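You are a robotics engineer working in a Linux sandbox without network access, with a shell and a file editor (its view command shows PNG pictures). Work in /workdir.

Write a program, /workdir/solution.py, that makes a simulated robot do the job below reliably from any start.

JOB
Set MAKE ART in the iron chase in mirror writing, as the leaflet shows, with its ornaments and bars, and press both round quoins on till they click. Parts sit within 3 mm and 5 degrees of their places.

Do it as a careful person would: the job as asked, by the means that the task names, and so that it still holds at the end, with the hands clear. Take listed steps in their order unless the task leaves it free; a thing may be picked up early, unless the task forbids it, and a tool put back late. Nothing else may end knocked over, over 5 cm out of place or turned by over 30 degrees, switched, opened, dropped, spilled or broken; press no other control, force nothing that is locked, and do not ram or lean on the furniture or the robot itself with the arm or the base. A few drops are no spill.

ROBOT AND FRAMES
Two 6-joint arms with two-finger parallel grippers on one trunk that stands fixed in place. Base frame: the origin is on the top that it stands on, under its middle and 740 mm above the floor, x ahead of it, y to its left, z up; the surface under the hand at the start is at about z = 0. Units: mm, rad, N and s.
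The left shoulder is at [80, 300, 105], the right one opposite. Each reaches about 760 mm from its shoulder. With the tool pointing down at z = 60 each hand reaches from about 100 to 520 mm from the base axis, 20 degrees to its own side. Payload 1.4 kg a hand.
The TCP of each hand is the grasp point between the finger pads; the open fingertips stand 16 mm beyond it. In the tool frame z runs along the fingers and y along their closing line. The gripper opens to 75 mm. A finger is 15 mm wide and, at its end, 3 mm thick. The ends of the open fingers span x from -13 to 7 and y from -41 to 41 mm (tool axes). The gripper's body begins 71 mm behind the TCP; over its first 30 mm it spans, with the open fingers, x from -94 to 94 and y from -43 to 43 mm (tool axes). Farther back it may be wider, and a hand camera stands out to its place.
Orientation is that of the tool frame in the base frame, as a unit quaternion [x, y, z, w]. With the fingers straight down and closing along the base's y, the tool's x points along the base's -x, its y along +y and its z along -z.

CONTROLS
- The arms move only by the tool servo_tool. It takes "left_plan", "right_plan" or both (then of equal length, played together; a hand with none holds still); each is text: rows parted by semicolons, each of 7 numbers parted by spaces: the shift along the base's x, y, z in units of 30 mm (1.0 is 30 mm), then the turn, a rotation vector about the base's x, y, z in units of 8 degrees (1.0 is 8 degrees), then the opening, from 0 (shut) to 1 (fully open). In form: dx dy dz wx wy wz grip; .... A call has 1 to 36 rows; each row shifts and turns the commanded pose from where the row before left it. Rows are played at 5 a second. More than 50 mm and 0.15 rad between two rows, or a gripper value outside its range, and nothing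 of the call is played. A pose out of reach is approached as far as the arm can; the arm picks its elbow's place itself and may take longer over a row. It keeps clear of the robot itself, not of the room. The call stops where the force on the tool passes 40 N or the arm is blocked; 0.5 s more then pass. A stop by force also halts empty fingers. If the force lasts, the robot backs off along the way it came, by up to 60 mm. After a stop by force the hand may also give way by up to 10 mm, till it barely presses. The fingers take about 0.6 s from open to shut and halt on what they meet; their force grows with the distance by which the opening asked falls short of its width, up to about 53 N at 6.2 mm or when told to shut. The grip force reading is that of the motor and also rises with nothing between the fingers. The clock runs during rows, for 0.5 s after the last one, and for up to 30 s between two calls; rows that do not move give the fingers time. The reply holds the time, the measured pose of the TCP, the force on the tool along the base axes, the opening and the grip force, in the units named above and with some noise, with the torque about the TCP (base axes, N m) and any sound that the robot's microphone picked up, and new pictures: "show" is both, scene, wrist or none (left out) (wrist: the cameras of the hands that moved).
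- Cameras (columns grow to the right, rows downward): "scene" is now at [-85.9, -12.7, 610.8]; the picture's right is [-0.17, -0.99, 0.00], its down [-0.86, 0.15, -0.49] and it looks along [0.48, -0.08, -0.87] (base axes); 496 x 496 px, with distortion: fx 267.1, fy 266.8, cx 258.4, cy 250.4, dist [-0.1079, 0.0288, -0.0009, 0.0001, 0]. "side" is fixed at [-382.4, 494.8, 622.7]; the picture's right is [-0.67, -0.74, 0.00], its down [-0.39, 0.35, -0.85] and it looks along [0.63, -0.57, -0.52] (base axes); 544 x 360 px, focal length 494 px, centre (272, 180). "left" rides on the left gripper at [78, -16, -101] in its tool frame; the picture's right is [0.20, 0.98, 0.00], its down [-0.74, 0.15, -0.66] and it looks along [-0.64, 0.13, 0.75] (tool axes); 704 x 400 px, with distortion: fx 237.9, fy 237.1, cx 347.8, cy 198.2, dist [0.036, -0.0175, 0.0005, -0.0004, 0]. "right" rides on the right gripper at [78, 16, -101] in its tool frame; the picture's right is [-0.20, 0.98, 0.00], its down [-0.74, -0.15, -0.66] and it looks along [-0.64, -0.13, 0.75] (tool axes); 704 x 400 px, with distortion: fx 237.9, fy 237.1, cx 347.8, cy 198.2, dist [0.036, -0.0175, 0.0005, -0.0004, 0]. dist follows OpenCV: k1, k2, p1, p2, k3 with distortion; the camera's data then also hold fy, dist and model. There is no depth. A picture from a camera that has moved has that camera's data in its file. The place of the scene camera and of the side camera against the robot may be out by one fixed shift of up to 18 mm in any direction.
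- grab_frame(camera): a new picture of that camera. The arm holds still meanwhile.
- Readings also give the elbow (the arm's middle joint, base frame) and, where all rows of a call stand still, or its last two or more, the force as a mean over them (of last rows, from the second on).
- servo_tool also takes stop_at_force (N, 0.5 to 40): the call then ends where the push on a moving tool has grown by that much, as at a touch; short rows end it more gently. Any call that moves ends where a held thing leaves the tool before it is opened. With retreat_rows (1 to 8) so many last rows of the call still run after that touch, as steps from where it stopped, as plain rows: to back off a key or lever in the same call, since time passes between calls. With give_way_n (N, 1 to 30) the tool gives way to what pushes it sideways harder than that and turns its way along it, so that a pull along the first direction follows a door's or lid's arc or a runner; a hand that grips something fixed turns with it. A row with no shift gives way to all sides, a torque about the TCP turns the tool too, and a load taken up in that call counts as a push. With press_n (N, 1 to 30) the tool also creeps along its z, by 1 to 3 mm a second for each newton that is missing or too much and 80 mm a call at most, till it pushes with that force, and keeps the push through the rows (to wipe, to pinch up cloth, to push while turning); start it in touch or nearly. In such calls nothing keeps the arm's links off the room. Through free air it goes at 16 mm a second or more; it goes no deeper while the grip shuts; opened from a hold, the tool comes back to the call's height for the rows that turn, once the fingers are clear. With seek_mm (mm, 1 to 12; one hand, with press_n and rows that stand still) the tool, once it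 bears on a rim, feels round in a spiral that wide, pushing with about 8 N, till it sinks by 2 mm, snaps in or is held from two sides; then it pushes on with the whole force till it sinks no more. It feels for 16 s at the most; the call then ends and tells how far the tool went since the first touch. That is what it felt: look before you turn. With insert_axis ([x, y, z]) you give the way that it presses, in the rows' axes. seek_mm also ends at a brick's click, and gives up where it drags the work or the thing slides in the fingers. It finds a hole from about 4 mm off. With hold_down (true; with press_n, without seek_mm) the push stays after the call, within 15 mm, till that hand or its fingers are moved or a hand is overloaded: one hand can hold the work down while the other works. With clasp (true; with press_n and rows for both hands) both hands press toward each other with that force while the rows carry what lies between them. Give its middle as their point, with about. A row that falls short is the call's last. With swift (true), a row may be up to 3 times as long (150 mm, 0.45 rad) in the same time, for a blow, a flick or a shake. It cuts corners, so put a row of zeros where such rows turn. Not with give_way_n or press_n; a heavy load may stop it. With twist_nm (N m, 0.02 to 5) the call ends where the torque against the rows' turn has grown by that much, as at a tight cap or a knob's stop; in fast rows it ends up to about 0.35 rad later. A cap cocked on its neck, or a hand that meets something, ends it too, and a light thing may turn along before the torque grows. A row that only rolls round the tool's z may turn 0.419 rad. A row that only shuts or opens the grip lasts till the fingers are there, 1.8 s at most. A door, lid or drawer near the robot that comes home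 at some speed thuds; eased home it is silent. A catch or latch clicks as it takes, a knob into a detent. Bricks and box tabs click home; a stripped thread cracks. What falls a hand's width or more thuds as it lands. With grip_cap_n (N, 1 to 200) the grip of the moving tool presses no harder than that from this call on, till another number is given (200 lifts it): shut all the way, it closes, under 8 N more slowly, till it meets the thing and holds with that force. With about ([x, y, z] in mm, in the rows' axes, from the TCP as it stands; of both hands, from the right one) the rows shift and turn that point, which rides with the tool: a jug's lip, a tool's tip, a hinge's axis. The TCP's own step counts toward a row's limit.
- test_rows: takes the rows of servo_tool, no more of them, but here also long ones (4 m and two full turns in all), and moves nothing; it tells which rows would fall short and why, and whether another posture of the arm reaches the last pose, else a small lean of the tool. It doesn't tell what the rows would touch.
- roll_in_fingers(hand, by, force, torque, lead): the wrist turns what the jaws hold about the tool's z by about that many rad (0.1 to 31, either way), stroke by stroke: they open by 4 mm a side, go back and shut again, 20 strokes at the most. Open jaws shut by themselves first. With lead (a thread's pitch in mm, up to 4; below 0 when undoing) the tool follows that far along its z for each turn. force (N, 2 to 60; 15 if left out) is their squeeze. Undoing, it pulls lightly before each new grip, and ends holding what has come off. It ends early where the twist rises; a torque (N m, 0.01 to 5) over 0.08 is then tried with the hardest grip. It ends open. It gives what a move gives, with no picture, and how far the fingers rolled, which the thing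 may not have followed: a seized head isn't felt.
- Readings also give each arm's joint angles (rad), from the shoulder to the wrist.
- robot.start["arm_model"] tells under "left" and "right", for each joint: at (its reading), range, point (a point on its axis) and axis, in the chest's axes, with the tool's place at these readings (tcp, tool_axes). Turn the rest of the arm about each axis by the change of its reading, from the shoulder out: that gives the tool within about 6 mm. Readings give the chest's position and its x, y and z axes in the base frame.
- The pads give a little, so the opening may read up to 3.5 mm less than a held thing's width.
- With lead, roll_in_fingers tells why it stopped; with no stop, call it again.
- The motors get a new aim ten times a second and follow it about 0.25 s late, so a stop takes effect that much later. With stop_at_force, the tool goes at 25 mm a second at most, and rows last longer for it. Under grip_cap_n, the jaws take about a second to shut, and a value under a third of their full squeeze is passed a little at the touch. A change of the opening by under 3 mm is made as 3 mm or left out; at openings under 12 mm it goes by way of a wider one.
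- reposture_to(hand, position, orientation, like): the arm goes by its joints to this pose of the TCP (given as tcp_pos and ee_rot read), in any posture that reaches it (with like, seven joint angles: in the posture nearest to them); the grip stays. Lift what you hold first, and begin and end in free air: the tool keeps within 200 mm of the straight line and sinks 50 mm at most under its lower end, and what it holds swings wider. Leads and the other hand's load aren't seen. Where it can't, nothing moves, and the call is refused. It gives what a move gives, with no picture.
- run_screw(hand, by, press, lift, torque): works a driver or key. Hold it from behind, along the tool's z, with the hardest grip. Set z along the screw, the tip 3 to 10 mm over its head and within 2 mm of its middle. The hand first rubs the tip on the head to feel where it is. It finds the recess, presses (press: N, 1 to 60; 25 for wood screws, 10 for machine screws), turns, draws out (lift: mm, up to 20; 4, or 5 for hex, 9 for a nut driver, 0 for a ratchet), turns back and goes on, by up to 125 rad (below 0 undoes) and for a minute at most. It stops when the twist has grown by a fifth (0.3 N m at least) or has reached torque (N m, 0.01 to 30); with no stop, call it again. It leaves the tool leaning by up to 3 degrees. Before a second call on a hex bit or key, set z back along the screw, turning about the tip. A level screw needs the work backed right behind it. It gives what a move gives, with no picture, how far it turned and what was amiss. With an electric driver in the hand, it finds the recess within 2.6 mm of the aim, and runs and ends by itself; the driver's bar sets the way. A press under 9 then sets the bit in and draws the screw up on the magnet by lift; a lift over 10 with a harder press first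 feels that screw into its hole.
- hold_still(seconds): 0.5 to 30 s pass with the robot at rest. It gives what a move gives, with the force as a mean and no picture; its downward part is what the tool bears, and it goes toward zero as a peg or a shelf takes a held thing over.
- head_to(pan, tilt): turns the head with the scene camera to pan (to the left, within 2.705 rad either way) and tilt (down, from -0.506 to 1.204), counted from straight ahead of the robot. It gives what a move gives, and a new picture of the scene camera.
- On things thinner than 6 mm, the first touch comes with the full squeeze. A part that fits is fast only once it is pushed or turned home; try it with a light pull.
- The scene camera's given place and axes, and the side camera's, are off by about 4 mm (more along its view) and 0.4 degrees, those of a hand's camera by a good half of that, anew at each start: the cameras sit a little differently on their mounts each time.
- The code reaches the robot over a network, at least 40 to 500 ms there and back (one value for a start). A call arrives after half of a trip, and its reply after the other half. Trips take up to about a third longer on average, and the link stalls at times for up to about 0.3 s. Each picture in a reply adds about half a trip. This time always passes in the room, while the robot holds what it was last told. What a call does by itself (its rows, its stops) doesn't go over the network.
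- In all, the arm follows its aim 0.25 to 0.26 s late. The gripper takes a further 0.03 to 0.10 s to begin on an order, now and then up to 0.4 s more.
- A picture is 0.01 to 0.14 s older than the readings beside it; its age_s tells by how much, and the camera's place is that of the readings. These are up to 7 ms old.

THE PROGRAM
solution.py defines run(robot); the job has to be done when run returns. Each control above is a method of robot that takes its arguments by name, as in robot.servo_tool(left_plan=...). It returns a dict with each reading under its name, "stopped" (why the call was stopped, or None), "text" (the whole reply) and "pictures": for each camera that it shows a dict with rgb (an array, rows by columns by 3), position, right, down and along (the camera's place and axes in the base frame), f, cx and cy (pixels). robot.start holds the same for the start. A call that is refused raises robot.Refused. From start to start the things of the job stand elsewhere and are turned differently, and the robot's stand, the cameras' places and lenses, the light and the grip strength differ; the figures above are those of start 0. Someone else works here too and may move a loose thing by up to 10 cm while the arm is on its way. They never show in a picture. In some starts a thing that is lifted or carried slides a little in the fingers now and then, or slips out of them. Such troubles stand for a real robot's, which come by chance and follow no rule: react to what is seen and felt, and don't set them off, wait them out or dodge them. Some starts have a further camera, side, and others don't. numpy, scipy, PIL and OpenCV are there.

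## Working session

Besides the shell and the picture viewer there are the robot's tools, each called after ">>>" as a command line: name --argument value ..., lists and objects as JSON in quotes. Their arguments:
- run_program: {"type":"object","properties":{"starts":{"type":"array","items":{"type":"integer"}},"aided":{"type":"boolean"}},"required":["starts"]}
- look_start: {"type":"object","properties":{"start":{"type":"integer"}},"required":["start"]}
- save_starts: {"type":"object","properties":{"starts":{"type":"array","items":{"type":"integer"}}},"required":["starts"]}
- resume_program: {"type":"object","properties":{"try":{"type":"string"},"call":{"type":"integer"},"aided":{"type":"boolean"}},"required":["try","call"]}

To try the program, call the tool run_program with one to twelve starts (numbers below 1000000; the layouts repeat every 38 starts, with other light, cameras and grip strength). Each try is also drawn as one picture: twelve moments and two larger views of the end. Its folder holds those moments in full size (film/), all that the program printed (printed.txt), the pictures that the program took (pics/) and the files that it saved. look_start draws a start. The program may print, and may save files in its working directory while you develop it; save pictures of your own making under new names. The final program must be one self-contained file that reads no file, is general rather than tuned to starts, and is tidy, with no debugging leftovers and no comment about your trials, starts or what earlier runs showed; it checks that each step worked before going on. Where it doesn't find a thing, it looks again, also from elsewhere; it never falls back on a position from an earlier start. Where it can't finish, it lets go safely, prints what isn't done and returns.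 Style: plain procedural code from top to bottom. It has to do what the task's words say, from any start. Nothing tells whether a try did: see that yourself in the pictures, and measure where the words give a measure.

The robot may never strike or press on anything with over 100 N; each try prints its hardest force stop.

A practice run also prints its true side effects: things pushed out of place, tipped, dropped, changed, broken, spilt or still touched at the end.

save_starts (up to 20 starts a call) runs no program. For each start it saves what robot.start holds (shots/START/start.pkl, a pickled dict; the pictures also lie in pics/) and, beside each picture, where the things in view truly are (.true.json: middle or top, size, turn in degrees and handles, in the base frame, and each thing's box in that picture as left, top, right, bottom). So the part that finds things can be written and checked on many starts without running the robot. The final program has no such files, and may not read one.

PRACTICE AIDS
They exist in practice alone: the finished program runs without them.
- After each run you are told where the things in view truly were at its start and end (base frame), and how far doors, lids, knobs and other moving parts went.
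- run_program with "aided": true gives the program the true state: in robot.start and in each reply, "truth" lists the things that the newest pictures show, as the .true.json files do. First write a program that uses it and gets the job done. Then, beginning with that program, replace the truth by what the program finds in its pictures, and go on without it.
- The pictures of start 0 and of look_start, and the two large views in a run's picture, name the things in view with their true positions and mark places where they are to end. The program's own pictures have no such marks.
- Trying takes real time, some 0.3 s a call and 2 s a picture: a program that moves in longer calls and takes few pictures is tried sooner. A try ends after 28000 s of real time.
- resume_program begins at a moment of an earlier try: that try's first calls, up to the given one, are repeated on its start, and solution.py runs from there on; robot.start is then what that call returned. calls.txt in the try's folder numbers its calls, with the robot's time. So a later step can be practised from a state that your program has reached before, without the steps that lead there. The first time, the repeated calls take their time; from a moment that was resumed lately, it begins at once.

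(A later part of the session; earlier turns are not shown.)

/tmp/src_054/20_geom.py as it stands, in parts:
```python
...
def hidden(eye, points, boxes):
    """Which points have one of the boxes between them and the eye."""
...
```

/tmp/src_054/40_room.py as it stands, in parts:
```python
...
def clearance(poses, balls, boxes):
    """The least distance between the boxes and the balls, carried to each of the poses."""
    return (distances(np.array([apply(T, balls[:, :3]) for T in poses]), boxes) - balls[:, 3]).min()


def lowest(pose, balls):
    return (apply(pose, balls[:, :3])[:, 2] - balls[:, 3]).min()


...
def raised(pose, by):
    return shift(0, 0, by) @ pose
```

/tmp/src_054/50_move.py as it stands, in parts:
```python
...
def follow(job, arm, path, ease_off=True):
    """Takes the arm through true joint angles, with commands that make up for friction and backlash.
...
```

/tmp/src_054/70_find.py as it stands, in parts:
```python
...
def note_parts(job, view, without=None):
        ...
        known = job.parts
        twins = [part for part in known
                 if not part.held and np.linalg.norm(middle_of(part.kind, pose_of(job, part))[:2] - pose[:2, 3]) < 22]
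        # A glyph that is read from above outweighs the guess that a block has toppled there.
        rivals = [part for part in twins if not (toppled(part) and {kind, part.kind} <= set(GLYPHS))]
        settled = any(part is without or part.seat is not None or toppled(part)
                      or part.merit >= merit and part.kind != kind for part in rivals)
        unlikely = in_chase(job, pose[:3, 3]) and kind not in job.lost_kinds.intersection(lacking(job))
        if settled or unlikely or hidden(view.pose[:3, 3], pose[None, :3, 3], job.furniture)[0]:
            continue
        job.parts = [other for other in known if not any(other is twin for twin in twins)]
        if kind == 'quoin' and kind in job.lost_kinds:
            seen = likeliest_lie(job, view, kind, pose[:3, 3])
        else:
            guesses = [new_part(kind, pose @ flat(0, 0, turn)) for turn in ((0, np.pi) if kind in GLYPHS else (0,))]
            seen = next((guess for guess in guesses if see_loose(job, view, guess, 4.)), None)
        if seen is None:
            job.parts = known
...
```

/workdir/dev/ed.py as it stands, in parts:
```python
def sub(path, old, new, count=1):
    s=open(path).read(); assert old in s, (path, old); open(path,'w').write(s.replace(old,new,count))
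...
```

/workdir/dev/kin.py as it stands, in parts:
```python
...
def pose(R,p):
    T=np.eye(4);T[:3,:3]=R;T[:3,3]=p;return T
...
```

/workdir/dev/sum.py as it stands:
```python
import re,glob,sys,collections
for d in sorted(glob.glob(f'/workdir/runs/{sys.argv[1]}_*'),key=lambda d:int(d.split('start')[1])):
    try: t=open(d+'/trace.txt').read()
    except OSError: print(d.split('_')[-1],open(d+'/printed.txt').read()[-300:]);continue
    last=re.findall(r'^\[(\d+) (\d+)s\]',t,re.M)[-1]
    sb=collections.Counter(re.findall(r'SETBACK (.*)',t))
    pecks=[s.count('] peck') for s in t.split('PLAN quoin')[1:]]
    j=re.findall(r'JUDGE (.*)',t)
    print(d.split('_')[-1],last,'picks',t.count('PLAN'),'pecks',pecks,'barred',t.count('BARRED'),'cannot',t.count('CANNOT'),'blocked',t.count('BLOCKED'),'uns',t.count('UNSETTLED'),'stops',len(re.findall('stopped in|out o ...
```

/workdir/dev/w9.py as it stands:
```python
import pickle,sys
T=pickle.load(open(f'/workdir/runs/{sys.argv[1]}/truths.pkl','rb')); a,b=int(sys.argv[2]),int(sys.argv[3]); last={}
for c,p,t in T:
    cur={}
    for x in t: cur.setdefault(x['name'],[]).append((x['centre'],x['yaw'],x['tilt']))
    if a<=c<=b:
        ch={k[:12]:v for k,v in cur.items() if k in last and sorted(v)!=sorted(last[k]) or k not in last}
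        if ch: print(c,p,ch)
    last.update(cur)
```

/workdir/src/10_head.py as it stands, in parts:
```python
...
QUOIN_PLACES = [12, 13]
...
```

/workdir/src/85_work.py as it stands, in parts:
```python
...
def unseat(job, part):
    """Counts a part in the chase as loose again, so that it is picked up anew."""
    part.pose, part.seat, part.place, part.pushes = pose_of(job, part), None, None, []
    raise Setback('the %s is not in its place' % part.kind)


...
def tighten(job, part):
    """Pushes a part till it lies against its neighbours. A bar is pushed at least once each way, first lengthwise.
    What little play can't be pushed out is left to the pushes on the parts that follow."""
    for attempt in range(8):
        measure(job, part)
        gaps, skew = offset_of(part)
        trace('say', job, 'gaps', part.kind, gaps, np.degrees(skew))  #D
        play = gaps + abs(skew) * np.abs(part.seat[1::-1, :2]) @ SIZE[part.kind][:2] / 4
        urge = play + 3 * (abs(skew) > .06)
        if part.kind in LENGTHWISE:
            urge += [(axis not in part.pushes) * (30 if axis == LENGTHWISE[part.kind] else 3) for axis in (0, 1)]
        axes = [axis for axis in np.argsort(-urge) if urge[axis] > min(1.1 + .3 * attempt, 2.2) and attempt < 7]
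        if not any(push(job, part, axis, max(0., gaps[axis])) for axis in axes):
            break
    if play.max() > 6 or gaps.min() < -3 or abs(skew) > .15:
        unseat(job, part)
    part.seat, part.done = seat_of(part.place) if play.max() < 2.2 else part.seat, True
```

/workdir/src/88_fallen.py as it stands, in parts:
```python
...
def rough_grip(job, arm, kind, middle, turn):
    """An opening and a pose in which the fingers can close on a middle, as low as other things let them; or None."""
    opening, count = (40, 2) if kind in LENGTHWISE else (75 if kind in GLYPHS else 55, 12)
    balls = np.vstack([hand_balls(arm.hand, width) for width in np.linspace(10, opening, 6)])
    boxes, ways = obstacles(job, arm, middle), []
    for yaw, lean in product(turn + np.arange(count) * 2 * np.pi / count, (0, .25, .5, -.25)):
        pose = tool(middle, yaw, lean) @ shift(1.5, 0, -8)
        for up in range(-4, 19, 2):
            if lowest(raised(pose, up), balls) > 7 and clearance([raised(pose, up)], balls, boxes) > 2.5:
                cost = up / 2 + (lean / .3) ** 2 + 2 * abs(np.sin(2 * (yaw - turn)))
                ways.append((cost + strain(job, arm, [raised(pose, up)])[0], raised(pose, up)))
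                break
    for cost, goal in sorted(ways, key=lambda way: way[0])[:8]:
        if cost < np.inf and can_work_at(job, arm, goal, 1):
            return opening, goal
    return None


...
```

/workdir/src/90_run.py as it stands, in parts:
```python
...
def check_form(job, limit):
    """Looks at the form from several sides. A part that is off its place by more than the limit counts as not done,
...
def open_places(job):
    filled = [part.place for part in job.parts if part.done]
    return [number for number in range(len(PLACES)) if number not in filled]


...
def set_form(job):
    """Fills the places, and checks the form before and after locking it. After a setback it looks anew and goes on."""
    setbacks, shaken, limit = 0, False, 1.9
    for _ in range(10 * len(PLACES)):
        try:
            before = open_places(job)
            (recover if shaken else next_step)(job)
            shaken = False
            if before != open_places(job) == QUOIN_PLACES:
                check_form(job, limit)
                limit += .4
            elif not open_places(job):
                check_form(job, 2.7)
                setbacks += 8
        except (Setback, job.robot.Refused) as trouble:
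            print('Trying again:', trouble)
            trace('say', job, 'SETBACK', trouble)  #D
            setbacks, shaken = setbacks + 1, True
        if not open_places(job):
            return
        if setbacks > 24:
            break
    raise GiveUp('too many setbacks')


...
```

>>> run_program --starts '[3031,3033,3035,3048,3049,3050,3051,3052]' --aided true

```text
start 3031: the program ran to its end; ended at 1931 s after 1162 calls; force stops 0; side effects: none; picture: runs/056_start3031/film.png
truly, at the start (base frame, mm): iron chase middle [305.0, -94.0, 8.0], turned -90.0 degrees; letter m block middle [79.0, -126.0, 12.0], turned -57.0 degrees; letter a block middle [372.0, 67.0, 12.0], turned 160.0 degrees; letter k block middle [129.0, -42.0, 12.0], turned -70.0 degrees; letter e block middle [153.0, 311.0, 12.0], turned -16.0 degrees; diamond ornament block middle [257.0, 78.0, 12.0], turned 173.0 degrees; letter a block middle [368.0, 184.0, 12.0], turned -75.0 degrees; letter r block middle [133.0, 168.0, 12.0], turned -86.0 degrees; letter t block middle [318.0, 325.0, 12.0], turned 75.0 degrees; tree ornament block middle [294.0, 221.0, 12.0], turned -31.0 degrees; long spacing bar middle [405.0, -225.0, 7.0], turned 5.0 degrees; long spacing bar middle [173.0, -339.0, 7.0], turned -76.0 degrees; side bar middle [362.0, -291.0, 7.0], turned -152.0 degrees; round quoin middle [163.0, -176.0, 10.0], turned -60.0 degrees; round quoin middle [310.0, -449.0, 10.0], turned 150.0 degrees; ink tin middle [634.0, 370.0, 28.0], turned 0.0 degrees
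truly, at the end (base frame, mm): iron chase middle [306.0, -94.0, 8.0], turned -90.0 degrees; letter m block middle [354.0, -163.0, 17.0], turned -90.0 degrees; letter a block middle [354.0, -126.0, 17.0], turned -90.0 degrees; letter k block middle [354.0, -92.0, 17.0], turned -90.0 degrees; letter e block middle [354.0, -62.0, 17.0], turned -90.0 degrees; diamond ornament block middle [298.0, -173.0, 17.0], turned 90.0 degrees; letter a block middle [298.0, -146.0, 17.0], turned -90.0 degrees; letter r block middle [298.0, -113.0, 17.0], turned -90.0 degrees; letter t block middle [298.0, -82.0, 17.0], turned -90.0 degrees; tree ornament block middle [298.0, -57.0, 17.0], turned -90.0 degrees; long spacing bar middle [326.0, -115.0, 12.0], turned 90.0 degrees; long spacing bar middle [270.0, -115.0, 12.0], turned 90.0 degrees; side bar middle [320.0, -39.0, 12.0], turned 179.0 degrees; round quoin middle [319.0, -19.0, 15.0], turned -4.0 degrees; round quoin middle [249.0, -115.0, 15.0], turned 72.0 degrees; ink tin middle [634.0, 370.0, 28.0], turned 0.0 degrees
Trying again: the A was let go
Trying again: the A was laid aside and has to be read anew
Trying again: the R was let go
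Trying again: the R was laid aside and has to be read anew
Trying again: the long bar was let go
Trying again: the long bar was laid aside and has to be read anew
Trying again: the quoin was let go
Trying again: the quoin lies the other way round
Trying again: the quoin was righted and has to be read anew
The form is set and both quoins have clicked.

start 3033: the program ran to its end; ended at 1974 s after 1108 calls; force stops 0; side effects: none; picture: runs/056_start3033/film.png
truly, at the start (base frame, mm): iron chase middle [377.0, -141.0, 8.0], turned 88.0 degrees; letter m block middle [182.0, 8.0, 12.0], turned -131.0 degrees; letter a block middle [212.0, 118.0, 12.0], turned -128.0 degrees; letter k block middle [487.0, 89.0, 12.0], turned -117.0 degrees; letter e block middle [249.0, 48.0, 12.0], turned -9.0 degrees; diamond ornament block middle [421.0, 74.0, 12.0], turned -176.0 degrees; letter a block middle [366.0, 211.0, 12.0], turned 113.0 degrees; letter r block middle [450.0, 178.0, 12.0], turned -43.0 degrees; letter t block middle [198.0, -167.0, 12.0], turned -171.0 degrees; tree ornament block middle [400.0, 273.0, 12.0], turned 86.0 degrees; long spacing bar middle [317.0, -348.0, 7.0], turned -166.0 degrees; long spacing bar middle [274.0, -466.0, 7.0], turned -12.0 degrees; side bar middle [466.0, -358.0, 7.0], turned -171.0 degrees; round quoin middle [258.0, -151.0, 10.0], turned -173.0 degrees; round quoin middle [508.0, -293.0, 10.0], turned 164.0 degrees; ink tin middle [684.0, 320.0, 28.0], turned 0.0 degrees
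truly, at the end (base frame, mm): iron chase middle [377.0, -140.0, 8.0], turned 88.0 degrees; letter m block middle [330.0, -70.0, 17.0], turned 88.0 degrees; letter a block middle [329.0, -107.0, 17.0], turned 88.0 degrees; letter k block middle [328.0, -141.0, 17.0], turned 88.0 degrees; letter e block middle [327.0, -171.0, 17.0], turned 88.0 degrees; diamond ornament block middle [386.0, -62.0, 17.0], turned 88.0 degrees; letter a block middle [385.0, -89.0, 17.0], turned 88.0 degrees; letter r block middle [384.0, -123.0, 17.0], turned 88.0 degrees; letter t block middle [383.0, -154.0, 17.0], turned 88.0 degrees; tree ornament block middle [382.0, -179.0, 17.0], turned 88.0 degrees; long spacing bar middle [356.0, -119.0, 12.0], turned -92.0 degrees; long spacing bar middle [412.0, -122.0, 12.0], turned 88.0 degrees; side bar middle [361.0, -195.0, 12.0], turned 177.0 degrees; round quoin middle [360.0, -215.0, 15.0], turned 163.0 degrees; round quoin middle [434.0, -122.0, 15.0], turned 105.0 degrees
Trying again: the K was let go
Trying again: the K was laid aside and has to be read anew
Trying again: the long bar was let go
Trying again: the long bar was laid aside and has to be read anew
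Trying again: lost sight of the R
Trying again: the tree was let go
Trying again: the tree was righted and has to be read anew
Trying again: the quoin was let go
Trying again: the quoin was laid aside and has to be read anew
The form is set and both quoins have clicked.

start 3035: the program ran to its end; ended at 2107 s after 1102 calls; force stops 0; side effects: none; picture: runs/056_start3035/film.png
truly, at the start (base frame, mm): iron chase middle [349.0, -140.0, 8.0], turned -90.0 degrees; letter m block middle [257.0, 2.0, 12.0], turned 84.0 degrees; letter a block middle [480.0, 131.0, 12.0], turned -97.0 degrees; letter k block middle [397.0, 245.0, 12.0], turned -37.0 degrees; letter e block middle [222.0, -181.0, 12.0], turned 6.0 degrees; diamond ornament block middle [255.0, 193.0, 12.0], turned 29.0 degrees; letter a block middle [409.0, 65.0, 12.0], turned -70.0 degrees; letter r block middle [485.0, -120.0, 12.0], turned 58.0 degrees; letter t block middle [342.0, 83.0, 12.0], turned 90.0 degrees; tree ornament block middle [264.0, 123.0, 12.0], turned -164.0 degrees; long spacing bar middle [123.0, -78.0, 7.0], turned 22.0 degrees; long spacing bar middle [388.0, -363.0, 7.0], turned 86.0 degrees; side bar middle [284.0, -463.0, 7.0], turned 41.0 degrees; round quoin middle [236.0, -253.0, 10.0], turned 91.0 degrees; round quoin middle [206.0, -360.0, 10.0], turned -146.0 degrees; leaflet middle [642.0, -195.0, 133.0], turned -93.0 degrees
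truly, at the end (base frame, mm): iron chase middle [349.0, -140.0, 8.0], turned -90.0 degrees; letter m block middle [398.0, -209.0, 17.0], turned -90.0 degrees; letter a block middle [342.0, -192.0, 17.0], turned -90.0 degrees; letter k block middle [398.0, -138.0, 17.0], turned -90.0 degrees; letter e block middle [398.0, -108.0, 17.0], turned -90.0 degrees; diamond ornament block middle [342.0, -219.0, 17.0], turned -90.0 degrees; letter a block middle [398.0, -172.0, 17.0], turned -90.0 degrees; letter r block middle [342.0, -159.0, 17.0], turned -90.0 degrees; letter t block middle [342.0, -128.0, 17.0], turned -90.0 degrees; tree ornament block middle [342.0, -103.0, 17.0], turned -90.0 degrees; long spacing bar middle [370.0, -161.0, 12.0], turned 90.0 degrees; long spacing bar middle [314.0, -160.0, 12.0], turned -90.0 degrees; side bar middle [363.0, -85.0, 12.0], turned -1.0 degrees; round quoin middle [363.0, -65.0, 15.0], turned 116.0 degrees; round quoin middle [292.0, -160.0, 15.0], turned 112.0 degrees
Trying again: the long bar was let go
Trying again: the long bar was laid aside and has to be read anew
Trying again: the diamond was let go
Trying again: the diamond was laid aside and has to be read anew
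Trying again: the T was let go
Trying again: the T was laid aside and has to be read anew
Trying again: the quoin was let go
Trying again: the quoin was righted and has to be read anew
The form is set and both quoins have clicked.

start 3048: the program ran to its end; ended at 2129 s after 1055 calls; force stops 0; side effects: none; picture: runs/056_start3048/film.png
truly, at the start (base frame, mm): iron chase middle [349.0, -140.0, 8.0], turned -90.0 degrees; letter m block middle [227.0, 9.0, 12.0], turned -155.0 degrees; letter a block middle [89.0, 140.0, 12.0], turned -33.0 degrees; letter k block middle [484.0, 233.0, 12.0], turned -88.0 degrees; letter e block middle [411.0, 137.0, 12.0], turned 102.0 degrees; diamond ornament block middle [476.0, 132.0, 12.0], turned -101.0 degrees; letter a block middle [99.0, 52.0, 12.0], turned -55.0 degrees; letter r block middle [316.0, 43.0, 12.0], turned 31.0 degrees; letter t block middle [406.0, 47.0, 12.0], turned -104.0 degrees; tree ornament block middle [271.0, 115.0, 12.0], turned 115.0 degrees; long spacing bar middle [137.0, -152.0, 7.0], turned -21.0 degrees; long spacing bar middle [481.0, -368.0, 7.0], turned 102.0 degrees; side bar middle [409.0, -344.0, 7.0], turned -86.0 degrees; round quoin middle [262.0, -273.0, 10.0], turned 88.0 degrees; round quoin middle [176.0, -316.0, 10.0], turned -177.0 degrees; ink tin middle [684.0, 320.0, 28.0], turned 0.0 degrees
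truly, at the end (base frame, mm): iron chase middle [349.0, -140.0, 8.0], turned -90.0 degrees; letter m block middle [398.0, -209.0, 17.0], turned -90.0 degrees; letter a block middle [342.0, -192.0, 17.0], turned -90.0 degrees; letter k block middle [398.0, -138.0, 17.0], turned -90.0 degrees; letter e block middle [398.0, -108.0, 17.0], turned -90.0 degrees; diamond ornament block middle [342.0, -219.0, 17.0], turned -90.0 degrees; letter a block middle [398.0, -172.0, 17.0], turned -90.0 degrees; letter r block middle [342.0, -159.0, 17.0], turned -90.0 degrees; letter t block middle [342.0, -128.0, 17.0], turned -90.0 degrees; tree ornament block middle [342.0, -103.0, 17.0], turned -90.0 degrees; long spacing bar middle [370.0, -161.0, 12.0], turned 90.0 degrees; long spacing bar middle [314.0, -160.0, 12.0], turned 90.0 degrees; side bar middle [364.0, -85.0, 12.0], turned 179.0 degrees; round quoin middle [363.0, -65.0, 15.0], turned 80.0 degrees; round quoin middle [292.0, -161.0, 15.0], turned -120.0 degrees
Trying again: the E was let go
Trying again: the E was laid aside and has to be read anew
Trying again: lost sight of the diamond
Trying again: the tree was let go
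Trying again: the tree was laid aside and has to be read anew
Trying again: the long bar was let go
Trying again: the long bar was laid aside and has to be read anew
Trying again: the quoin was let go
Trying again: the quoin was laid aside and has to be read anew
The form is set and both quoins have clicked.

start 3049: the program ran to its end; ended at 1830 s after 1062 calls; force stops 0; side effects: none; picture: runs/056_start3049/film.png
truly, at the start (base frame, mm): iron chase middle [349.0, -40.0, 8.0], turned -90.0 degrees; letter m block middle [194.0, 56.0, 12.0], turned -72.0 degrees; letter a block middle [361.0, 284.0, 12.0], turned -24.0 degrees; letter k block middle [475.0, 172.0, 12.0], turned 21.0 degrees; letter e block middle [543.0, 282.0, 12.0], turned 10.0 degrees; diamond ornament block middle [322.0, 377.0, 12.0], turned 79.0 degrees; letter a block middle [310.0, 150.0, 12.0], turned -32.0 degrees; letter r block middle [271.0, 249.0, 12.0], turned -128.0 degrees; letter t block middle [184.0, 379.0, 12.0], turned -76.0 degrees; tree ornament block middle [204.0, -39.0, 12.0], turned 27.0 degrees; long spacing bar middle [374.0, -302.0, 7.0], turned 61.0 degrees; long spacing bar middle [289.0, -300.0, 7.0], turned -88.0 degrees; side bar middle [249.0, -247.0, 7.0], turned -82.0 degrees; round quoin middle [474.0, -49.0, 10.0], turned -132.0 degrees; round quoin middle [462.0, -201.0, 10.0], turned -101.0 degrees; ink tin middle [699.0, 320.0, 28.0], turned 0.0 degrees
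truly, at the end (base frame, mm): iron chase middle [349.0, -40.0, 8.0], turned -90.0 degrees; letter m block middle [398.0, -109.0, 17.0], turned -90.0 degrees; letter a block middle [342.0, -92.0, 17.0], turned -90.0 degrees; letter k block middle [398.0, -38.0, 17.0], turned -90.0 degrees; letter e block middle [398.0, -8.0, 17.0], turned -90.0 degrees; diamond ornament block middle [342.0, -119.0, 17.0], turned -90.0 degrees; letter a block middle [398.0, -72.0, 17.0], turned -90.0 degrees; letter r block middle [342.0, -59.0, 17.0], turned -90.0 degrees; letter t block middle [342.0, -28.0, 17.0], turned -90.0 degrees; tree ornament block middle [342.0, -3.0, 17.0], turned -90.0 degrees; long spacing bar middle [370.0, -61.0, 12.0], turned 90.0 degrees; long spacing bar middle [314.0, -61.0, 12.0], turned 90.0 degrees; side bar middle [364.0, 14.0, 12.0], turned 180.0 degrees; round quoin middle [363.0, 35.0, 15.0], turned -80.0 degrees; round quoin middle [292.0, -60.0, 15.0], turned -40.0 degrees
Trying again: the long bar was let go
Trying again: the long bar was laid aside and has to be read anew
Trying again: the diamond was let go
Trying again: the diamond was laid aside and has to be read anew
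Trying again: the tree was let go
Trying again: the tree was laid aside and has to be read anew
Trying again: the tree was righted and has to be read anew
Trying again: the quoin was let go
Trying again: the quoin was laid aside and has to be read anew
Trying again: the quoin was righted and has to be read anew
The form is set and both quoins have clicked.

start 3050: the program ran to its end; ended at 2567 s after 1359 calls; force stops 0; side effects: none; picture: runs/056_start3050/film.png
truly, at the start (base frame, mm): iron chase middle [403.0, -132.0, 8.0], turned -81.0 degrees; letter m block middle [274.0, 257.0, 12.0], turned 58.0 degrees; letter a block middle [423.0, 60.0, 12.0], turned 121.0 degrees; letter k block middle [258.0, 179.0, 12.0], turned 154.0 degrees; letter e block middle [304.0, 69.0, 12.0], turned 23.0 degrees; diamond ornament block middle [147.0, -63.0, 12.0], turned 67.0 degrees; letter a block middle [261.0, -47.0, 12.0], turned -126.0 degrees; letter r block middle [230.0, -260.0, 12.0], turned 83.0 degrees; letter t block middle [345.0, 139.0, 12.0], turned 108.0 degrees; tree ornament block middle [480.0, 164.0, 12.0], turned -43.0 degrees; long spacing bar middle [305.0, -486.0, 7.0], turned -65.0 degrees; long spacing bar middle [427.0, -328.0, 7.0], turned -33.0 degrees; side bar middle [128.0, -159.0, 7.0], turned 88.0 degrees; round quoin middle [205.0, -103.0, 10.0], turned -94.0 degrees; round quoin middle [407.0, -437.0, 10.0], turned -96.0 degrees; leaflet middle [625.0, -177.0, 133.0], turned -91.0 degrees
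truly, at the end (base frame, mm): iron chase middle [403.0, -132.0, 8.0], turned -81.0 degrees; letter m block middle [462.0, -192.0, 17.0], turned -81.0 degrees; letter a block middle [401.0, -183.0, 17.0], turned -79.0 degrees; letter k block middle [451.0, -122.0, 17.0], turned -80.0 degrees; letter e block middle [446.0, -92.0, 17.0], turned -80.0 degrees; diamond ornament block middle [406.0, -210.0, 17.0], turned -79.0 degrees; letter a block middle [456.0, -155.0, 17.0], turned -80.0 degrees; letter r block middle [395.0, -151.0, 17.0], turned -79.0 degrees; letter t block middle [388.0, -121.0, 17.0], turned -79.0 degrees; tree ornament block middle [383.0, -96.0, 17.0], turned -79.0 degrees; long spacing bar middle [423.0, -142.0, 12.0], turned -80.0 degrees; long spacing bar middle [215.0, -46.0, 7.0], turned 0.0 degrees; side bar middle [128.0, -159.0, 7.0], turned 88.0 degrees; round quoin middle [205.0, -103.0, 10.0], turned -94.0 degrees; round quoin middle [407.0, -437.0, 10.0], turned -96.0 degrees
Trying again: the fingers met something beside the A
Trying again: the A was let go
Trying again: the A was laid aside and has to be read anew
Trying again: the R was let go
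Trying again: the R was laid aside and has to be read anew
Trying again: lost sight of the tree
Trying again: the long bar was let go
Trying again: something lies where the long bar was to go
Trying again: something lies where the long bar was to go
Trying again: something lies where the long bar was to go
Trying again: something lies where the long bar was to go
Trying again: something lies where the long bar was to go
Trying again: the long bar was laid aside and has to be read anew
Trying again: the long bar is not in its place
Trying again: found no way to take the long bar
Trying again: found no way to take the long bar
Trying again: found no way to take the long bar
Trying again: found no way to take the long bar
Trying again: found no way to take the long bar
Trying again: found no way to take the long bar
Trying again: found no way to take the long bar
Trying again: found no way to take the long bar
Trying again: found no way to take the long bar
Trying again: found no way to take the long bar
Trying again: found no way to take the long bar
Stopped: too many setbacks
Not done: the long bar of place 5
Not done: the diamond of place 6
Not done: the A of place 7
Not done: the R of place 8
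Not done: the T of place 9
Not done: the tree of place 10
Not done: the long bar of place 11
Not done: the side bar of place 12
Not done: the quoin of place 13
Not done: the quoin of place 14

start 3051: the program ran to its end; ended at 2088 s after 1146 calls; force stops 0; side effects: none; picture: runs/056_start3051/film.png
truly, at the start (base frame, mm): iron chase middle [320.0, 36.0, 8.0], turned -135.0 degrees; letter m block middle [348.0, 232.0, 12.0], turned 28.0 degrees; letter a block middle [485.0, 282.0, 12.0], turned 43.0 degrees; letter k block middle [519.0, 227.0, 12.0], turned -11.0 degrees; letter e block middle [553.0, 164.0, 12.0], turned 64.0 degrees; diamond ornament block middle [401.0, 183.0, 12.0], turned 2.0 degrees; letter a block middle [501.0, 377.0, 12.0], turned 65.0 degrees; letter r block middle [258.0, 203.0, 12.0], turned -121.0 degrees; letter t block middle [669.0, 292.0, 12.0], turned 103.0 degrees; tree ornament block middle [615.0, 122.0, 12.0], turned 56.0 degrees; long spacing bar middle [57.0, -75.0, 7.0], turned -112.0 degrees; long spacing bar middle [141.0, -150.0, 7.0], turned -110.0 degrees; side bar middle [221.0, -318.0, 7.0], turned -28.0 degrees; round quoin middle [223.0, -241.0, 10.0], turned 120.0 degrees; round quoin middle [351.0, -104.0, 10.0], turned 33.0 degrees; leaflet middle [525.0, -139.0, 133.0], turned -129.0 degrees
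truly, at the end (base frame, mm): iron chase middle [321.0, 36.0, 8.0], turned -135.0 degrees; letter m block middle [307.0, -47.0, 17.0], turned -135.0 degrees; letter a block middle [279.0, 4.0, 17.0], turned -135.0 degrees; letter k block middle [357.0, 3.0, 17.0], turned -135.0 degrees; letter e block middle [378.0, 25.0, 17.0], turned -135.0 degrees; diamond ornament block middle [260.0, -15.0, 17.0], turned -135.0 degrees; letter a block middle [333.0, -21.0, 17.0], turned -135.0 degrees; letter r block middle [302.0, 28.0, 17.0], turned -135.0 degrees; letter t block middle [324.0, 51.0, 17.0], turned -134.0 degrees; tree ornament block middle [342.0, 68.0, 17.0], turned -134.0 degrees; long spacing bar middle [281.0, 47.0, 12.0], turned 46.0 degrees; long spacing bar middle [321.0, 7.0, 12.0], turned 45.0 degrees; side bar middle [369.0, 65.0, 12.0], turned -46.0 degrees; round quoin middle [266.0, 62.0, 15.0], turned -60.0 degrees; round quoin middle [384.0, 80.0, 15.0], turned -22.0 degrees; leaflet middle [525.0, -139.0, 133.0], turned -129.0 degrees
Trying again: the diamond was let go
Trying again: the diamond was laid aside and has to be read anew
Trying again: the T was let go
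Trying again: the T was laid aside and has to be read anew
Trying again: something lies beside the long bar
Trying again: the long bar was let go
Trying again: the quoin was let go
Trying again: the quoin was laid aside and has to be read anew
Trying again: the quoin slipped out of the fingers
The form is set and both quoins have clicked.

start 3052: the program ran to its end; ended at 1958 s after 1141 calls; force stops 0; side effects: none; picture: runs/056_start3052/film.png
truly, at the start (base frame, mm): iron chase middle [338.0, -131.0, 8.0], turned -94.0 degrees; letter m block middle [369.0, 94.0, 12.0], turned -148.0 degrees; letter a block middle [566.0, 111.0, 12.0], turned 179.0 degrees; letter k block middle [559.0, -5.0, 12.0], turned 36.0 degrees; letter e block middle [195.0, 285.0, 12.0], turned -32.0 degrees; diamond ornament block middle [301.0, 49.0, 12.0], turned 15.0 degrees; letter a block middle [323.0, 172.0, 12.0], turned 179.0 degrees; letter r block middle [250.0, 189.0, 12.0], turned -61.0 degrees; letter t block middle [107.0, 25.0, 12.0], turned 93.0 degrees; tree ornament block middle [480.0, -102.0, 12.0], turned 91.0 degrees; long spacing bar middle [315.0, -345.0, 7.0], turned -161.0 degrees; long spacing bar middle [277.0, -273.0, 7.0], turned 180.0 degrees; side bar middle [137.0, -122.0, 7.0], turned 88.0 degrees; round quoin middle [196.0, -419.0, 10.0], turned -126.0 degrees; round quoin middle [419.0, -394.0, 10.0], turned -122.0 degrees; leaflet middle [644.0, -271.0, 133.0], turned -96.0 degrees
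truly, at the end (base frame, mm): iron chase middle [338.0, -131.0, 8.0], turned -94.0 degrees; letter m block middle [382.0, -203.0, 17.0], turned -94.0 degrees; letter a block middle [327.0, -183.0, 17.0], turned -94.0 degrees; letter k block middle [387.0, -133.0, 17.0], turned -94.0 degrees; letter e block middle [389.0, -102.0, 17.0], turned -94.0 degrees; diamond ornament block middle [326.0, -209.0, 17.0], turned 86.0 degrees; letter a block middle [384.0, -166.0, 17.0], turned -94.0 degrees; letter r block middle [329.0, -150.0, 17.0], turned -94.0 degrees; letter t block middle [331.0, -119.0, 17.0], turned -94.0 degrees; tree ornament block middle [333.0, -94.0, 17.0], turned -94.0 degrees; long spacing bar middle [301.0, -149.0, 12.0], turned -94.0 degrees; long spacing bar middle [357.0, -153.0, 12.0], turned -94.0 degrees; side bar middle [356.0, -77.0, 12.0], turned -5.0 degrees; round quoin middle [357.0, -57.0, 15.0], turned 74.0 degrees; round quoin middle [280.0, -148.0, 15.0], turned -99.0 degrees; leaflet middle [644.0, -271.0, 133.0], turned -96.0 degrees
Trying again: the K was let go
Trying again: the K was laid aside and has to be read anew
Trying again: the K was righted and has to be read anew
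Trying again: the tree was let go
Trying again: the tree was laid aside and has to be read anew
Trying again: the side bar was let go
Trying again: the side bar was laid aside and has to be read anew
Trying again: the quoin was let go
Trying again: the quoin was laid aside and has to be read anew
The form is set and both quoins have clicked.
```

```bash
cd /workdir; python3 dev/sum.py 056 | sed -E 's/\{.*\}//' | cut -c1-300; grep -n -E "STATE|PLAN|SETBACK|check|gaps|DROP|FALLEN|ROUGH|TRUE|OVERHANG|BESIDE" runs/056_start3050/trace.txt | sed -n '/DROP long bar/,$p' | head -70 | cut -c1-170
```

```text
start3031 ('1162', '1931') picks 24 pecks [1, 0, 0, 0, 0, 0, 1] barred 0 cannot 12 blocked 0 uns 0 stops 0 thud 0  worst 1.3 ['long bar [ 0.5 -0.8] yaw 0 tilt 90 z [5.0, 19.0]']
start3033 ('1108', '1974') picks 24 pecks [1, 0, 1] barred 0 cannot 0 blocked 1 uns 2 stops 0 thud 0  worst 1.55 []
start3035 ('1102', '2107') picks 24 pecks [1, 0, 0, 0, 0, 1] barred 0 cannot 0 blocked 0 uns 0 stops 0 thud 0  worst 0.94 []
start3048 ('1055', '2129') picks 20 pecks [0, 1, 1] barred 0 cannot 1 blocked 0 uns 0 stops 0 thud 0  worst 0.54 []
start3049 ('1062', '1830') picks 20 pecks [0, 1, 0, 1] barred 0 cannot 0 blocked 0 uns 0 stops 0 thud 0  worst 0.54 []
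start3050 ('1359', '2567') picks 19 pecks [] barred 0 cannot 0 blocked 1 uns 0 stops 0 thud 0  worst 293.13 ['long bar [-7.49 -2.61] yaw 1 tilt 0 z [5.0, 19.0]', 'A [-1.44 -2.75] yaw 2 tilt 0 z [5.0, 28.0]', 'R [-0.99 -3.67] yaw 2 tilt 0 z [5.0, 28.0]', 'T [-0.71 -5.89] yaw 2 tilt 0 z [5.0, 28.
start3051 ('1146', '2088') picks 23 pecks [0, 1, 0, 1] barred 0 cannot 1 blocked 0 uns 0 stops 1 thud 0  worst 1.37 ['long bar [ 0.01 -0.86] yaw 1 tilt 90 z [5.0, 19.0]']
start3052 ('1141', '1958') picks 23 pecks [1, 0, 1] barred 0 cannot 0 blocked 0 uns 0 stops 0 thud 0  worst 1.19 ['side bar [-0.62 -0.61] yaw -1 tilt 180 z [5.0, 19.0]']
1832:[774 1379s] DROP long bar 10 [64.17 49.62 -0.  ]
1834:[775 1381s] SETBACK the long bar was let go
1851:[782 1401s] TRUE [([427.0, -148.0, 12.0], -81.0, 0, [5.0, 19.0]), ([459.0, -188.0, 35.0], 130.0, 0, [28.0, 42.0])]
1852:[782 1401s] FALLEN long bar [ 467.39 -205.68   35.82] 2448 0.48597378 2.06
1854:[782 1401s] ROUGH [ 468.34 -206.84   45.82] 129.31
1875:[791 1425s] SETBACK something lies where the long bar was to go
1886:[795 1433s] SETBACK something lies where the long bar was to go
1900:[800 1439s] SETBACK something lies where the long bar was to go
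1915:[806 1445s] SETBACK something lies where the long bar was to go
1931:[812 1454s] SETBACK something lies where the long bar was to go
1958:[827 1471s] SETBACK the long bar was laid aside and has to be read anew
2000:[841 1492s] OVERHANG long bar -4 0.42
2019:[843 1495s] OVERHANG long bar -3 0.41
2047:[845 1502s] check M 4 [inf inf inf]
2048:[845 1502s] check A 4 [inf inf inf]
2049:[845 1502s] check E 4 [inf inf inf]
2050:[845 1502s] check long bar 4 [inf inf inf]
2051:[845 1502s] check K 4 [inf inf inf]
2052:[845 1502s] check diamond 3 [inf inf inf]
2053:[845 1502s] check T 4 [1.75 5.08 4.15]
2054:[845 1502s] check A 4 [inf inf inf]
2055:[845 1502s] check R 4 [inf inf inf]
2056:[845 1502s] check tree 4 [1.19 2.14 4.58]
2057:[845 1502s] STATE 0 M
2064:[847 1505s] gaps tree [1.31 2.2 ] -5.23
2088:[858 1528s] gaps tree [1.35 1.28] -5.42
2114:[870 1551s] gaps tree [-0.64  1.88] -5.39
2138:[881 1573s] gaps tree [-0.26  1.13] -4.87
2162:[892 1592s] gaps tree [-0.09  1.14] -4.75
2184:[902 1609s] gaps tree [-0.15  1.01] -4.74
2210:[914 1630s] gaps tree [0.06 0.96] -4.69
2236:[926 1650s] gaps tree [0.22 0.83] -4.46
2237:[926 1650s] STATE 0 M
2244:[928 1652s] gaps T [0.36 5.26] -5.06
2268:[939 1671s] gaps T [0.59 2.63] -4.5
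2293:[951 1692s] gaps T [0.61 2.38] -4.4
2315:[961 1710s] gaps T [ 2.03 -0.6 ] -1.09
2316:[961 1710s] STATE 0 M
2323:[963 1715s] gaps R [0.68 9.77] -4.71
2353:[977 1744s] gaps R [ 1.51 -0.34] -0.43
2354:[977 1744s] STATE 0 M
2373:[983 1758s] gaps A [ 0.43 11.1 ] -3.81
2399:[995 1782s] gaps A [ 1.5  -0.17] -0.28
2400:[995 1782s] STATE 0 M
2419:[1001 1795s] gaps diamond [ 1.02 12.8 ] -3.79
2443:[1012 1818s] gaps diamond [ 1.94 -0.21] -1.1
2444:[1012 1818s] STATE 0 M
2449:[1014 1822s] OVERHANG long bar -3 0.0
2463:[1018 1831s] gaps long bar [-1.61  6.67] 0.09
2464:[1018 1831s] SETBACK the long bar is not in its place
2523:[1028 1855s] check diamond 4 [1.72 0.23 0.24]
2524:[1028 1855s] check T 4 [1.83 0.39 0.23]
2525:[1028 1855s] check A 4 [1.57 0.29 0.06]
2526:[1028 1855s] check R 4 [1.7  0.34 0.05]
2527:[1028 1855s] check tree 4 [1.4  0.73 0.33]
2528:[1028 1855s] STATE 0 M
2535:[1030 1858s] gaps E [ 7.68 -0.4 ] -0.2
2559:[1041 1879s] gaps E [-0.16 -0.63] 0.18
2560:[1041 1879s] STATE 0 M
2567:[1043 1881s] gaps K [-0.54 -0.47] -0.07
2568:[1043 1881s] STATE 0 M
2575:[1045 1884s] gaps A [-0.38 -0.41] 0.34
2576:[1045 1884s] STATE 0 M
2583:[1047 1886s] gaps M [-0.28 -0.38] 0.22
2584:[1047 1886s] STATE 4 long bar
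2585:[1047 1886s] SETBACK found no way to take the long bar
2602:[1054 1932s] TRUE [([426.0, -141.0, 12.0], -81.0, 0, [5.0, 19.0])]
2603:[1054 1932s] FALLEN long bar [ 422.23 -143.77   20.93] 1617 0.40253496 2.0
2605:[1054 1932s] ROUGH [ 422.   -142.29   46.93] -81.08
2635:[1068 1967s] TRUE [([426.0, -141.0, 12.0], -81.0, 0, [5.0, 19.0])]
```

```bash
cd /workdir; python3 dev/w9.py 056_start3050 772 846 | cut -c1-420; sed -n 1852,1900p runs/056_start3050/trace.txt | cut -c1-200
```

```text
773 137 {'long spacing': [([427.0, -148.0, 12.0], -81.0, 0), ([429.0, -328.0, 50.0], -33.0, 0)]}
774 137 {'long spacing': [([427.0, -148.0, 12.0], -81.0, 0), ([458.0, -187.0, 47.0], 127.0, 1)]}
775 137 {'long spacing': [([427.0, -148.0, 12.0], -81.0, 0), ([459.0, -188.0, 35.0], 130.0, 0)]}
787 140 {'letter m blo': [([450.0, -187.0, 17.0], -91.0, 0)], 'letter a blo': [([390.0, -184.0, 17.0], -87.0, 0), ([452.0, -149.0, 17.0], -91.0, 0)], 'letter k blo': [([447.0, -115.0, 17.0], -91.0, 0)], 'letter e blo': [([443.0, -83.0, 17.0], -88.0, 0)], 'diamond orna': [([391.0, -211.0, 17.0], -86.0, 0)], 'letter r blo': [([389.0, -151.0, 17.0], -87.0, 0)], 'letter t blo': [([388.0, -120.0, 17.0], -87.0, 0)], 'tree 
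788 140 {'long spacing': [([418.0, -145.0, 12.0], -87.0, 0), ([453.0, -185.0, 70.0], 129.0, 2)]}
789 140 {'long spacing': [([418.0, -145.0, 12.0], -87.0, 0), ([461.0, -359.0, 45.0], -87.0, 2)]}
790 140 {'long spacing': [([418.0, -145.0, 12.0], -87.0, 0), ([462.0, -362.0, 43.0], -90.0, 2)]}
792 141 {'long spacing': [([418.0, -145.0, 12.0], -87.0, 0), ([460.0, -362.0, 50.0], -90.0, 2)]}
793 141 {'long spacing': [([418.0, -145.0, 12.0], -87.0, 0), ([459.0, -362.0, 54.0], -90.0, 2)]}
794 141 {'long spacing': [([418.0, -145.0, 12.0], -87.0, 0), ([366.0, -350.0, 46.0], -30.0, 2)]}
796 142 {'long spacing': [([418.0, -145.0, 12.0], -87.0, 0), ([364.0, -348.0, 51.0], -30.0, 2)]}
799 142 {'long spacing': [([418.0, -145.0, 12.0], -87.0, 0), ([267.0, -388.0, 46.0], -60.0, 2)]}
801 143 {'long spacing': [([418.0, -145.0, 12.0], -87.0, 0), ([266.0, -388.0, 46.0], -60.0, 2)]}
802 143 {'long spacing': [([418.0, -145.0, 12.0], -87.0, 0), ([264.0, -387.0, 50.0], -60.0, 2)]}
805 143 {'long spacing': [([418.0, -145.0, 12.0], -87.0, 0), ([208.0, -447.0, 47.0], -60.0, 2)]}
808 144 {'long spacing': [([418.0, -145.0, 12.0], -87.0, 0), ([207.0, -446.0, 51.0], -60.0, 1)]}
811 144 {'long spacing': [([418.0, -145.0, 12.0], -87.0, 0), ([234.0, -196.0, 46.0], 60.0, 2)]}
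814 145 {'long spacing': [([418.0, -145.0, 12.0], -87.0, 0), ([233.0, -196.0, 52.0], 60.0, 1)]}
817 145 {'long spacing': [([418.0, -145.0, 12.0], -87.0, 0), ([220.0, -40.0, 46.0], 0.0, 2)]}
820 146 {'long spacing': [([418.0, -145.0, 12.0], -87.0, 0), ([218.0, -41.0, 26.0], 0.0, 1)]}
822 146 {'long spacing': [([418.0, -145.0, 12.0], -87.0, 0), ([215.0, -46.0, 10.0], 0.0, 3)]}
825 146 {'long spacing': [([418.0, -145.0, 12.0], -87.0, 0), ([215.0, -46.0, 7.0], 0.0, 0)]}
[782 1401s] FALLEN long bar [ 467.39 -205.68   35.82] 2448 0.48597378 2.06
[782 1401s]  travel right 0.61 [8, 8, 28, 28] 0
[782 1401s] ROUGH [ 468.34 -206.84   45.82] 129.31
[783 1403s]   send right [ 485.92 -287.64  108.52] lag [ -4. -18.   9.  -3.   5.   7.] F [2.83, 0.39, 0.69] open 39.5 0.1
[783 1403s]  travel right 1.18 [8, 8, 28, 28] 0
[784 1407s]   send right [ 467.52 -205.68   89.68] lag [  2. -18.  12.  -7.  -7.  10.] F [4.41, 0.92, 0.94] open 39.5 0.1
[784 1407s]  settle 0 1.46 18.86 False
[785 1408s]   send right [ 467.02 -208.52   71.48] lag [ -3. -17.  16. -15.  -3.   6.] F [4.83, 2.16, 0.75] open 39.5 0.0
[785 1408s]  settle 1 1.57 0.67 True
[785 1408s]  settle 0 1.57 25.67 True
[786 1411s]   send right [ 466.1  -207.89   43.95] lag [-2. 15.  2. -3.  5.  4.] F [-0.79, 0.09, 0.74] open 39.5 0.0
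[786 1411s]  settle 1 2.56 -1.87 True
[787 1412s]   send right [ 466.55 -208.96   43.58] lag [-3. 16. -1.  1. 12.  3.] F [-1.61, -0.24, 0.6] open 13.3 59.8
[788 1415s]   send right [ 467.11 -207.52   76.75] lag [ -2.  21. -12.  11.   2.   2.] F [-4.66, -1.53, -1.1] open 13.3 59.6
[788 1415s]  travel right 0.57 [8, 8, 28, 28] 0
[789 1423s]   send right [ 456.04 -335.16   52.58] lag [ -6.   5.  10. -11.  -2.  -6.] F None open 13.0 60.4
[790 1424s]   send right [ 459.04 -338.71   50.32] lag [-6.  3.  7. -4. -1. -3.] F [0.91, -0.12, 0.49] open 13.0 60.1
[791 1425s]   send right [ 459.14 -338.91   50.43] lag [-4.  0. 11. -7. -2. -4.] F [0.5, 0.1, 0.47] open 13.0 60.1
[791 1425s]  look #141 right
[791 1425s]  fit long bar share 0.47 48 d [-0.   -0.63  1.73  5.12 -4.38  0.75] sd [ 1.5   0.22  1.23  9.14 25.32  5.73] at [ 458.29 -340.44   32.37] -90.07
[791 1425s]  fit long bar share 0.54 55 d [-0.   -0.2   5.08  2.95 23.5   0.97] sd [ 5.    0.26  1.25  9.15 33.9   7.97] at [ 458.76 -340.43   35.72] -90.07
[791 1425s]  fit long bar share 0.76 25 d [ 0.    0.45  0.02 -0.01 -0.04 71.5 ] sd [4.08 0.43 1.49 6.04 6.03 3.89] at [ 449.79 -362.6     1.07] 90.28
[791 1425s]  fit long bar share 0.76 25 d [ 0.    0.41  0.17 -0.01 -0.04 71.42] sd [4.08 1.27 4.75 6.04 6.03 3.89] at [ 449.83 -362.6     1.22] 90.28
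[791 1425s] SETBACK something lies where the long bar was to go
[792 1427s]   send right [ 456.1  -338.49   56.69] lag [ -4. -23.   8.  -2.  -1.  -2.] F [1.65, 0.25, -1.23] open 13.0 60.2
[793 1429s]   send right [ 455.61 -338.49   60.37] lag [ -4. -19.  10.   1.  -1.  -1.] F [3.66, -0.73, -0.22] open 13.0 59.5
[793 1429s]  travel right 1.69 [8, 8, 28, 28] 0
[794 1433s]   send right [ 339.16 -339.28   53.2 ] lag [  2. -24.  19. -12.   9.   6.] F [3.9, -0.97, 0.4] open 13.0 60.5
[795 1433s]   send right [ 339.16 -339.28   53.2 ] lag [  2. -22.  18. -12.   8.   6.] F [3.01, -0.7, 0.13] open 13.0 59.7
[795 1433s]  look #142 right
[795 1433s]  fit long bar share 0.41 42 d [-0.   -0.61  1.55  3.45 -6.28 -0.15] sd [ 1.5   0.22  1.25  9.07 25.48  5.64] at [ 339.97 -340.6    34.95] -29.81
[795 1433s]  fit long bar share 0.51 52 d [-0.   -0.19  5.08  2.95 22.51  0.98] sd [ 5.    0.26  1.26  9.14 33.87  7.93] at [ 340.22 -340.22   38.47] -29.75
[795 1433s]  fit long bar share 0.73 24 d [ 0.   -0.95  0.03  0.02  0.03 60.65] sd [4.03 0.43 1.5  6.03 6.04 4.12] at [ 354.12 -359.1     1.09] -29.32
[795 1433s]  fit long bar share 0.76 25 d [ 0.   -0.87  0.35  0.02  0.03 60.71] sd [4.03 1.25 4.76 6.03 6.04 4.04] at [ 354.16 -359.03    1.41] -29.31
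[795 1433s] SETBACK something lies where the long bar was to go
[796 1436s]   send right [ 336.48 -338.09   58.5 ] lag [  1. -19.  16.  -1.   5.   4.] F [2.82, -1.07, -0.08] open 13.0 59.8
[797 1436s] TEXT test_rows ['every row is in reach']
[797 1436s]  travel right 1.82 [8, 8, 28, 28] 0
[798 1436s] TEXT test_rows ['every row is in reach']
[799 1438s]   send right [ 249.09 -367.71   54.39] lag [ -8. -11.  10.  -9.   5.  -2.] F [2.75, -1.28, 0.44] open 13.0 59.7
[800 1439s]   send right [ 249.09 -367.71   54.39] lag [ -7. -11.  10.  -9.   5.  -2.] F [2.04, -0.71, 0.02] open 13.0 59.9
[800 1439s]  look #143 right
[800 1439s]  fit long bar share 0.47 48 d [-0.   -0.63  1.72  5.38 -3.95  0.81] sd [ 1.5   0.22  1.23  9.07 25.34  5.74] at [ 249.24 -369.3    36.31] -60.0
[800 1439s]  fit long bar share 0.53 54 d [-0.   -0.22  4.96  3.56 22.4   1.32] sd [ 5.    0.26  1.24  9.02 33.97  7.98] at [ 249.6  -369.1    39.54] -59.97
[800 1439s]  fit long bar share 0.73 24 d [-0.   -1.02  0.03  0.03  0.03 64.04] sd [4.03 0.42 1.52 6.03 6.04 4.06] at [ 252.41 -393.24    1.15] -59.61
[800 1439s]  fit long bar share 0.74 25 d [-0.   -0.93  0.36  0.02  0.03 64.15] sd [4.03 1.23 4.78 6.03 6.04 4.01] at [ 252.49 -393.21    1.48] -59.61
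[800 1439s]  fit quoin share 0.68 13 d [ 7.   -9.22  2.27  0.25  0.19 -0.26] sd [  1.36   1.46   1.34   6.03   6.03 133.35] at [ 398.67 -437.23    3.31] 5.43
[800 1439s]  fit quoin share 0.62 13 d [ 1.75 -3.79  7.92  0.08  0.01 -0.18] sd [  2.42   2.54   2.53   6.03   6.03 133.35] at [ 392.92 -432.33    8.95] 5.43
[800 1439s] SETBACK something lies where the long bar was to go
```

```bash
cd /workdir; grep -c "check.*inf" runs/05[1-6]_*/trace.txt | grep -v ':0'; python3 - <<'E'
import sys; sys.path.insert(0,'dev')
from ed import *
sub('src/90_run.py','setbacks, shaken, limit = 0, False, 1.9','setbacks, shaken, limits = 0, False, [1.9, 2.3, 2.7]')
sub('src/90_run.py','''            if before != open_places(job) == QUOIN_PLACES:
                check_form(job, limit)
                limit += .4
''','''            if limits and before != open_places(job) == QUOIN_PLACES:
                check_form(job, limits.pop(0))
''')
sub('src/85_work.py','''    if play.max() > 6 or gaps.min() < -3 or abs(skew) > .15:
        unseat(job, part)''','''    closed_in = any(other.place is not None and other.place > part.place for other in job.parts)
    if not closed_in and (play.max() > 6 or gaps.min() < -3 or abs(skew) > .15):
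        unseat(job, part)''')
sub('src/85_work.py','''    What little play can't be pushed out is left to the pushes on the parts that follow."""''','''    Play that can't be pushed out is left to the pushes on the parts that follow."""''')
sub('src/88_fallen.py','''            if lowest(raised(pose, up), balls) > 7 and clearance([raised(pose, up)], balls, boxes) > 2.5:''',
'''            if lowest(raised(pose, up), balls) > 7 and clearance([raised(pose, up - 2.5)], balls, boxes) > 2.5:''')
sub('src/70_find.py','''        if settled or unlikely or hidden(view.pose[:3, 3], pose[None, :3, 3], job.furniture)[0]:
''','''        in_hand = view.arm.load is not None and view.arm.load.kind == kind
        if settled or unlikely or in_hand or hidden(view.pose[:3, 3], pose[None, :3, 3], job.furniture)[0]:
''')
E
grep -n -B3 -A3 "stopped in" runs/056_start3051/trace.txt | cut -c1-220; grep -h "CANNOT" runs/056_start3031/trace.txt | head -3
```

```text
runs/053_start3014/trace.txt:4
runs/056_start3033/trace.txt:2
runs/056_start3050/trace.txt:8
2761-[1045 1938s]  settle 3 0.67 -0.03 True
2762-[1046 1940s]   send right [ 206.37 -245.58   23.96] lag [  5. -11.   4.   2.  -5.  -4.] F [0.98, -0.01, -0.02] open 24.2 55.5
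2763-[1047 1940s] TEXT test_rows ['every row is in reach']
2764:[1048 1942s] TEXT servo_tool ['stopped in row 6 (right hand): the held thing left the tool; the commanded pose is now the measured one']
2765-[1048 1942s]   send right [ 206.07 -246.15   48.67] lag [0. 0. 0. 0. 0. 0.] F None open 0.0 43.0
2766-[1049 1943s]   send right [ 205.97 -246.16   48.67] lag [-0.  0. -0. -0.  0.  0.] F [0.06, -0.59, 0.22] open 0.0 43.0
2767-[1049 1943s] SETBACK the quoin slipped out of the fingers
[222 368s] CANNOT work at left [154.17 312.5   26.41] [-0.11  0.26  0.73 -0.33  0.1  -0.13]
[223 368s] CANNOT work at left [150.04 334.09  25.91] [ 0.89  0.04  0.86 -0.42 -0.2   0.36]
[224 368s] CANNOT work at left [157.02 311.71  25.9 ] [-0.1   0.12  0.78 -0.38  0.09 -0.15]
```

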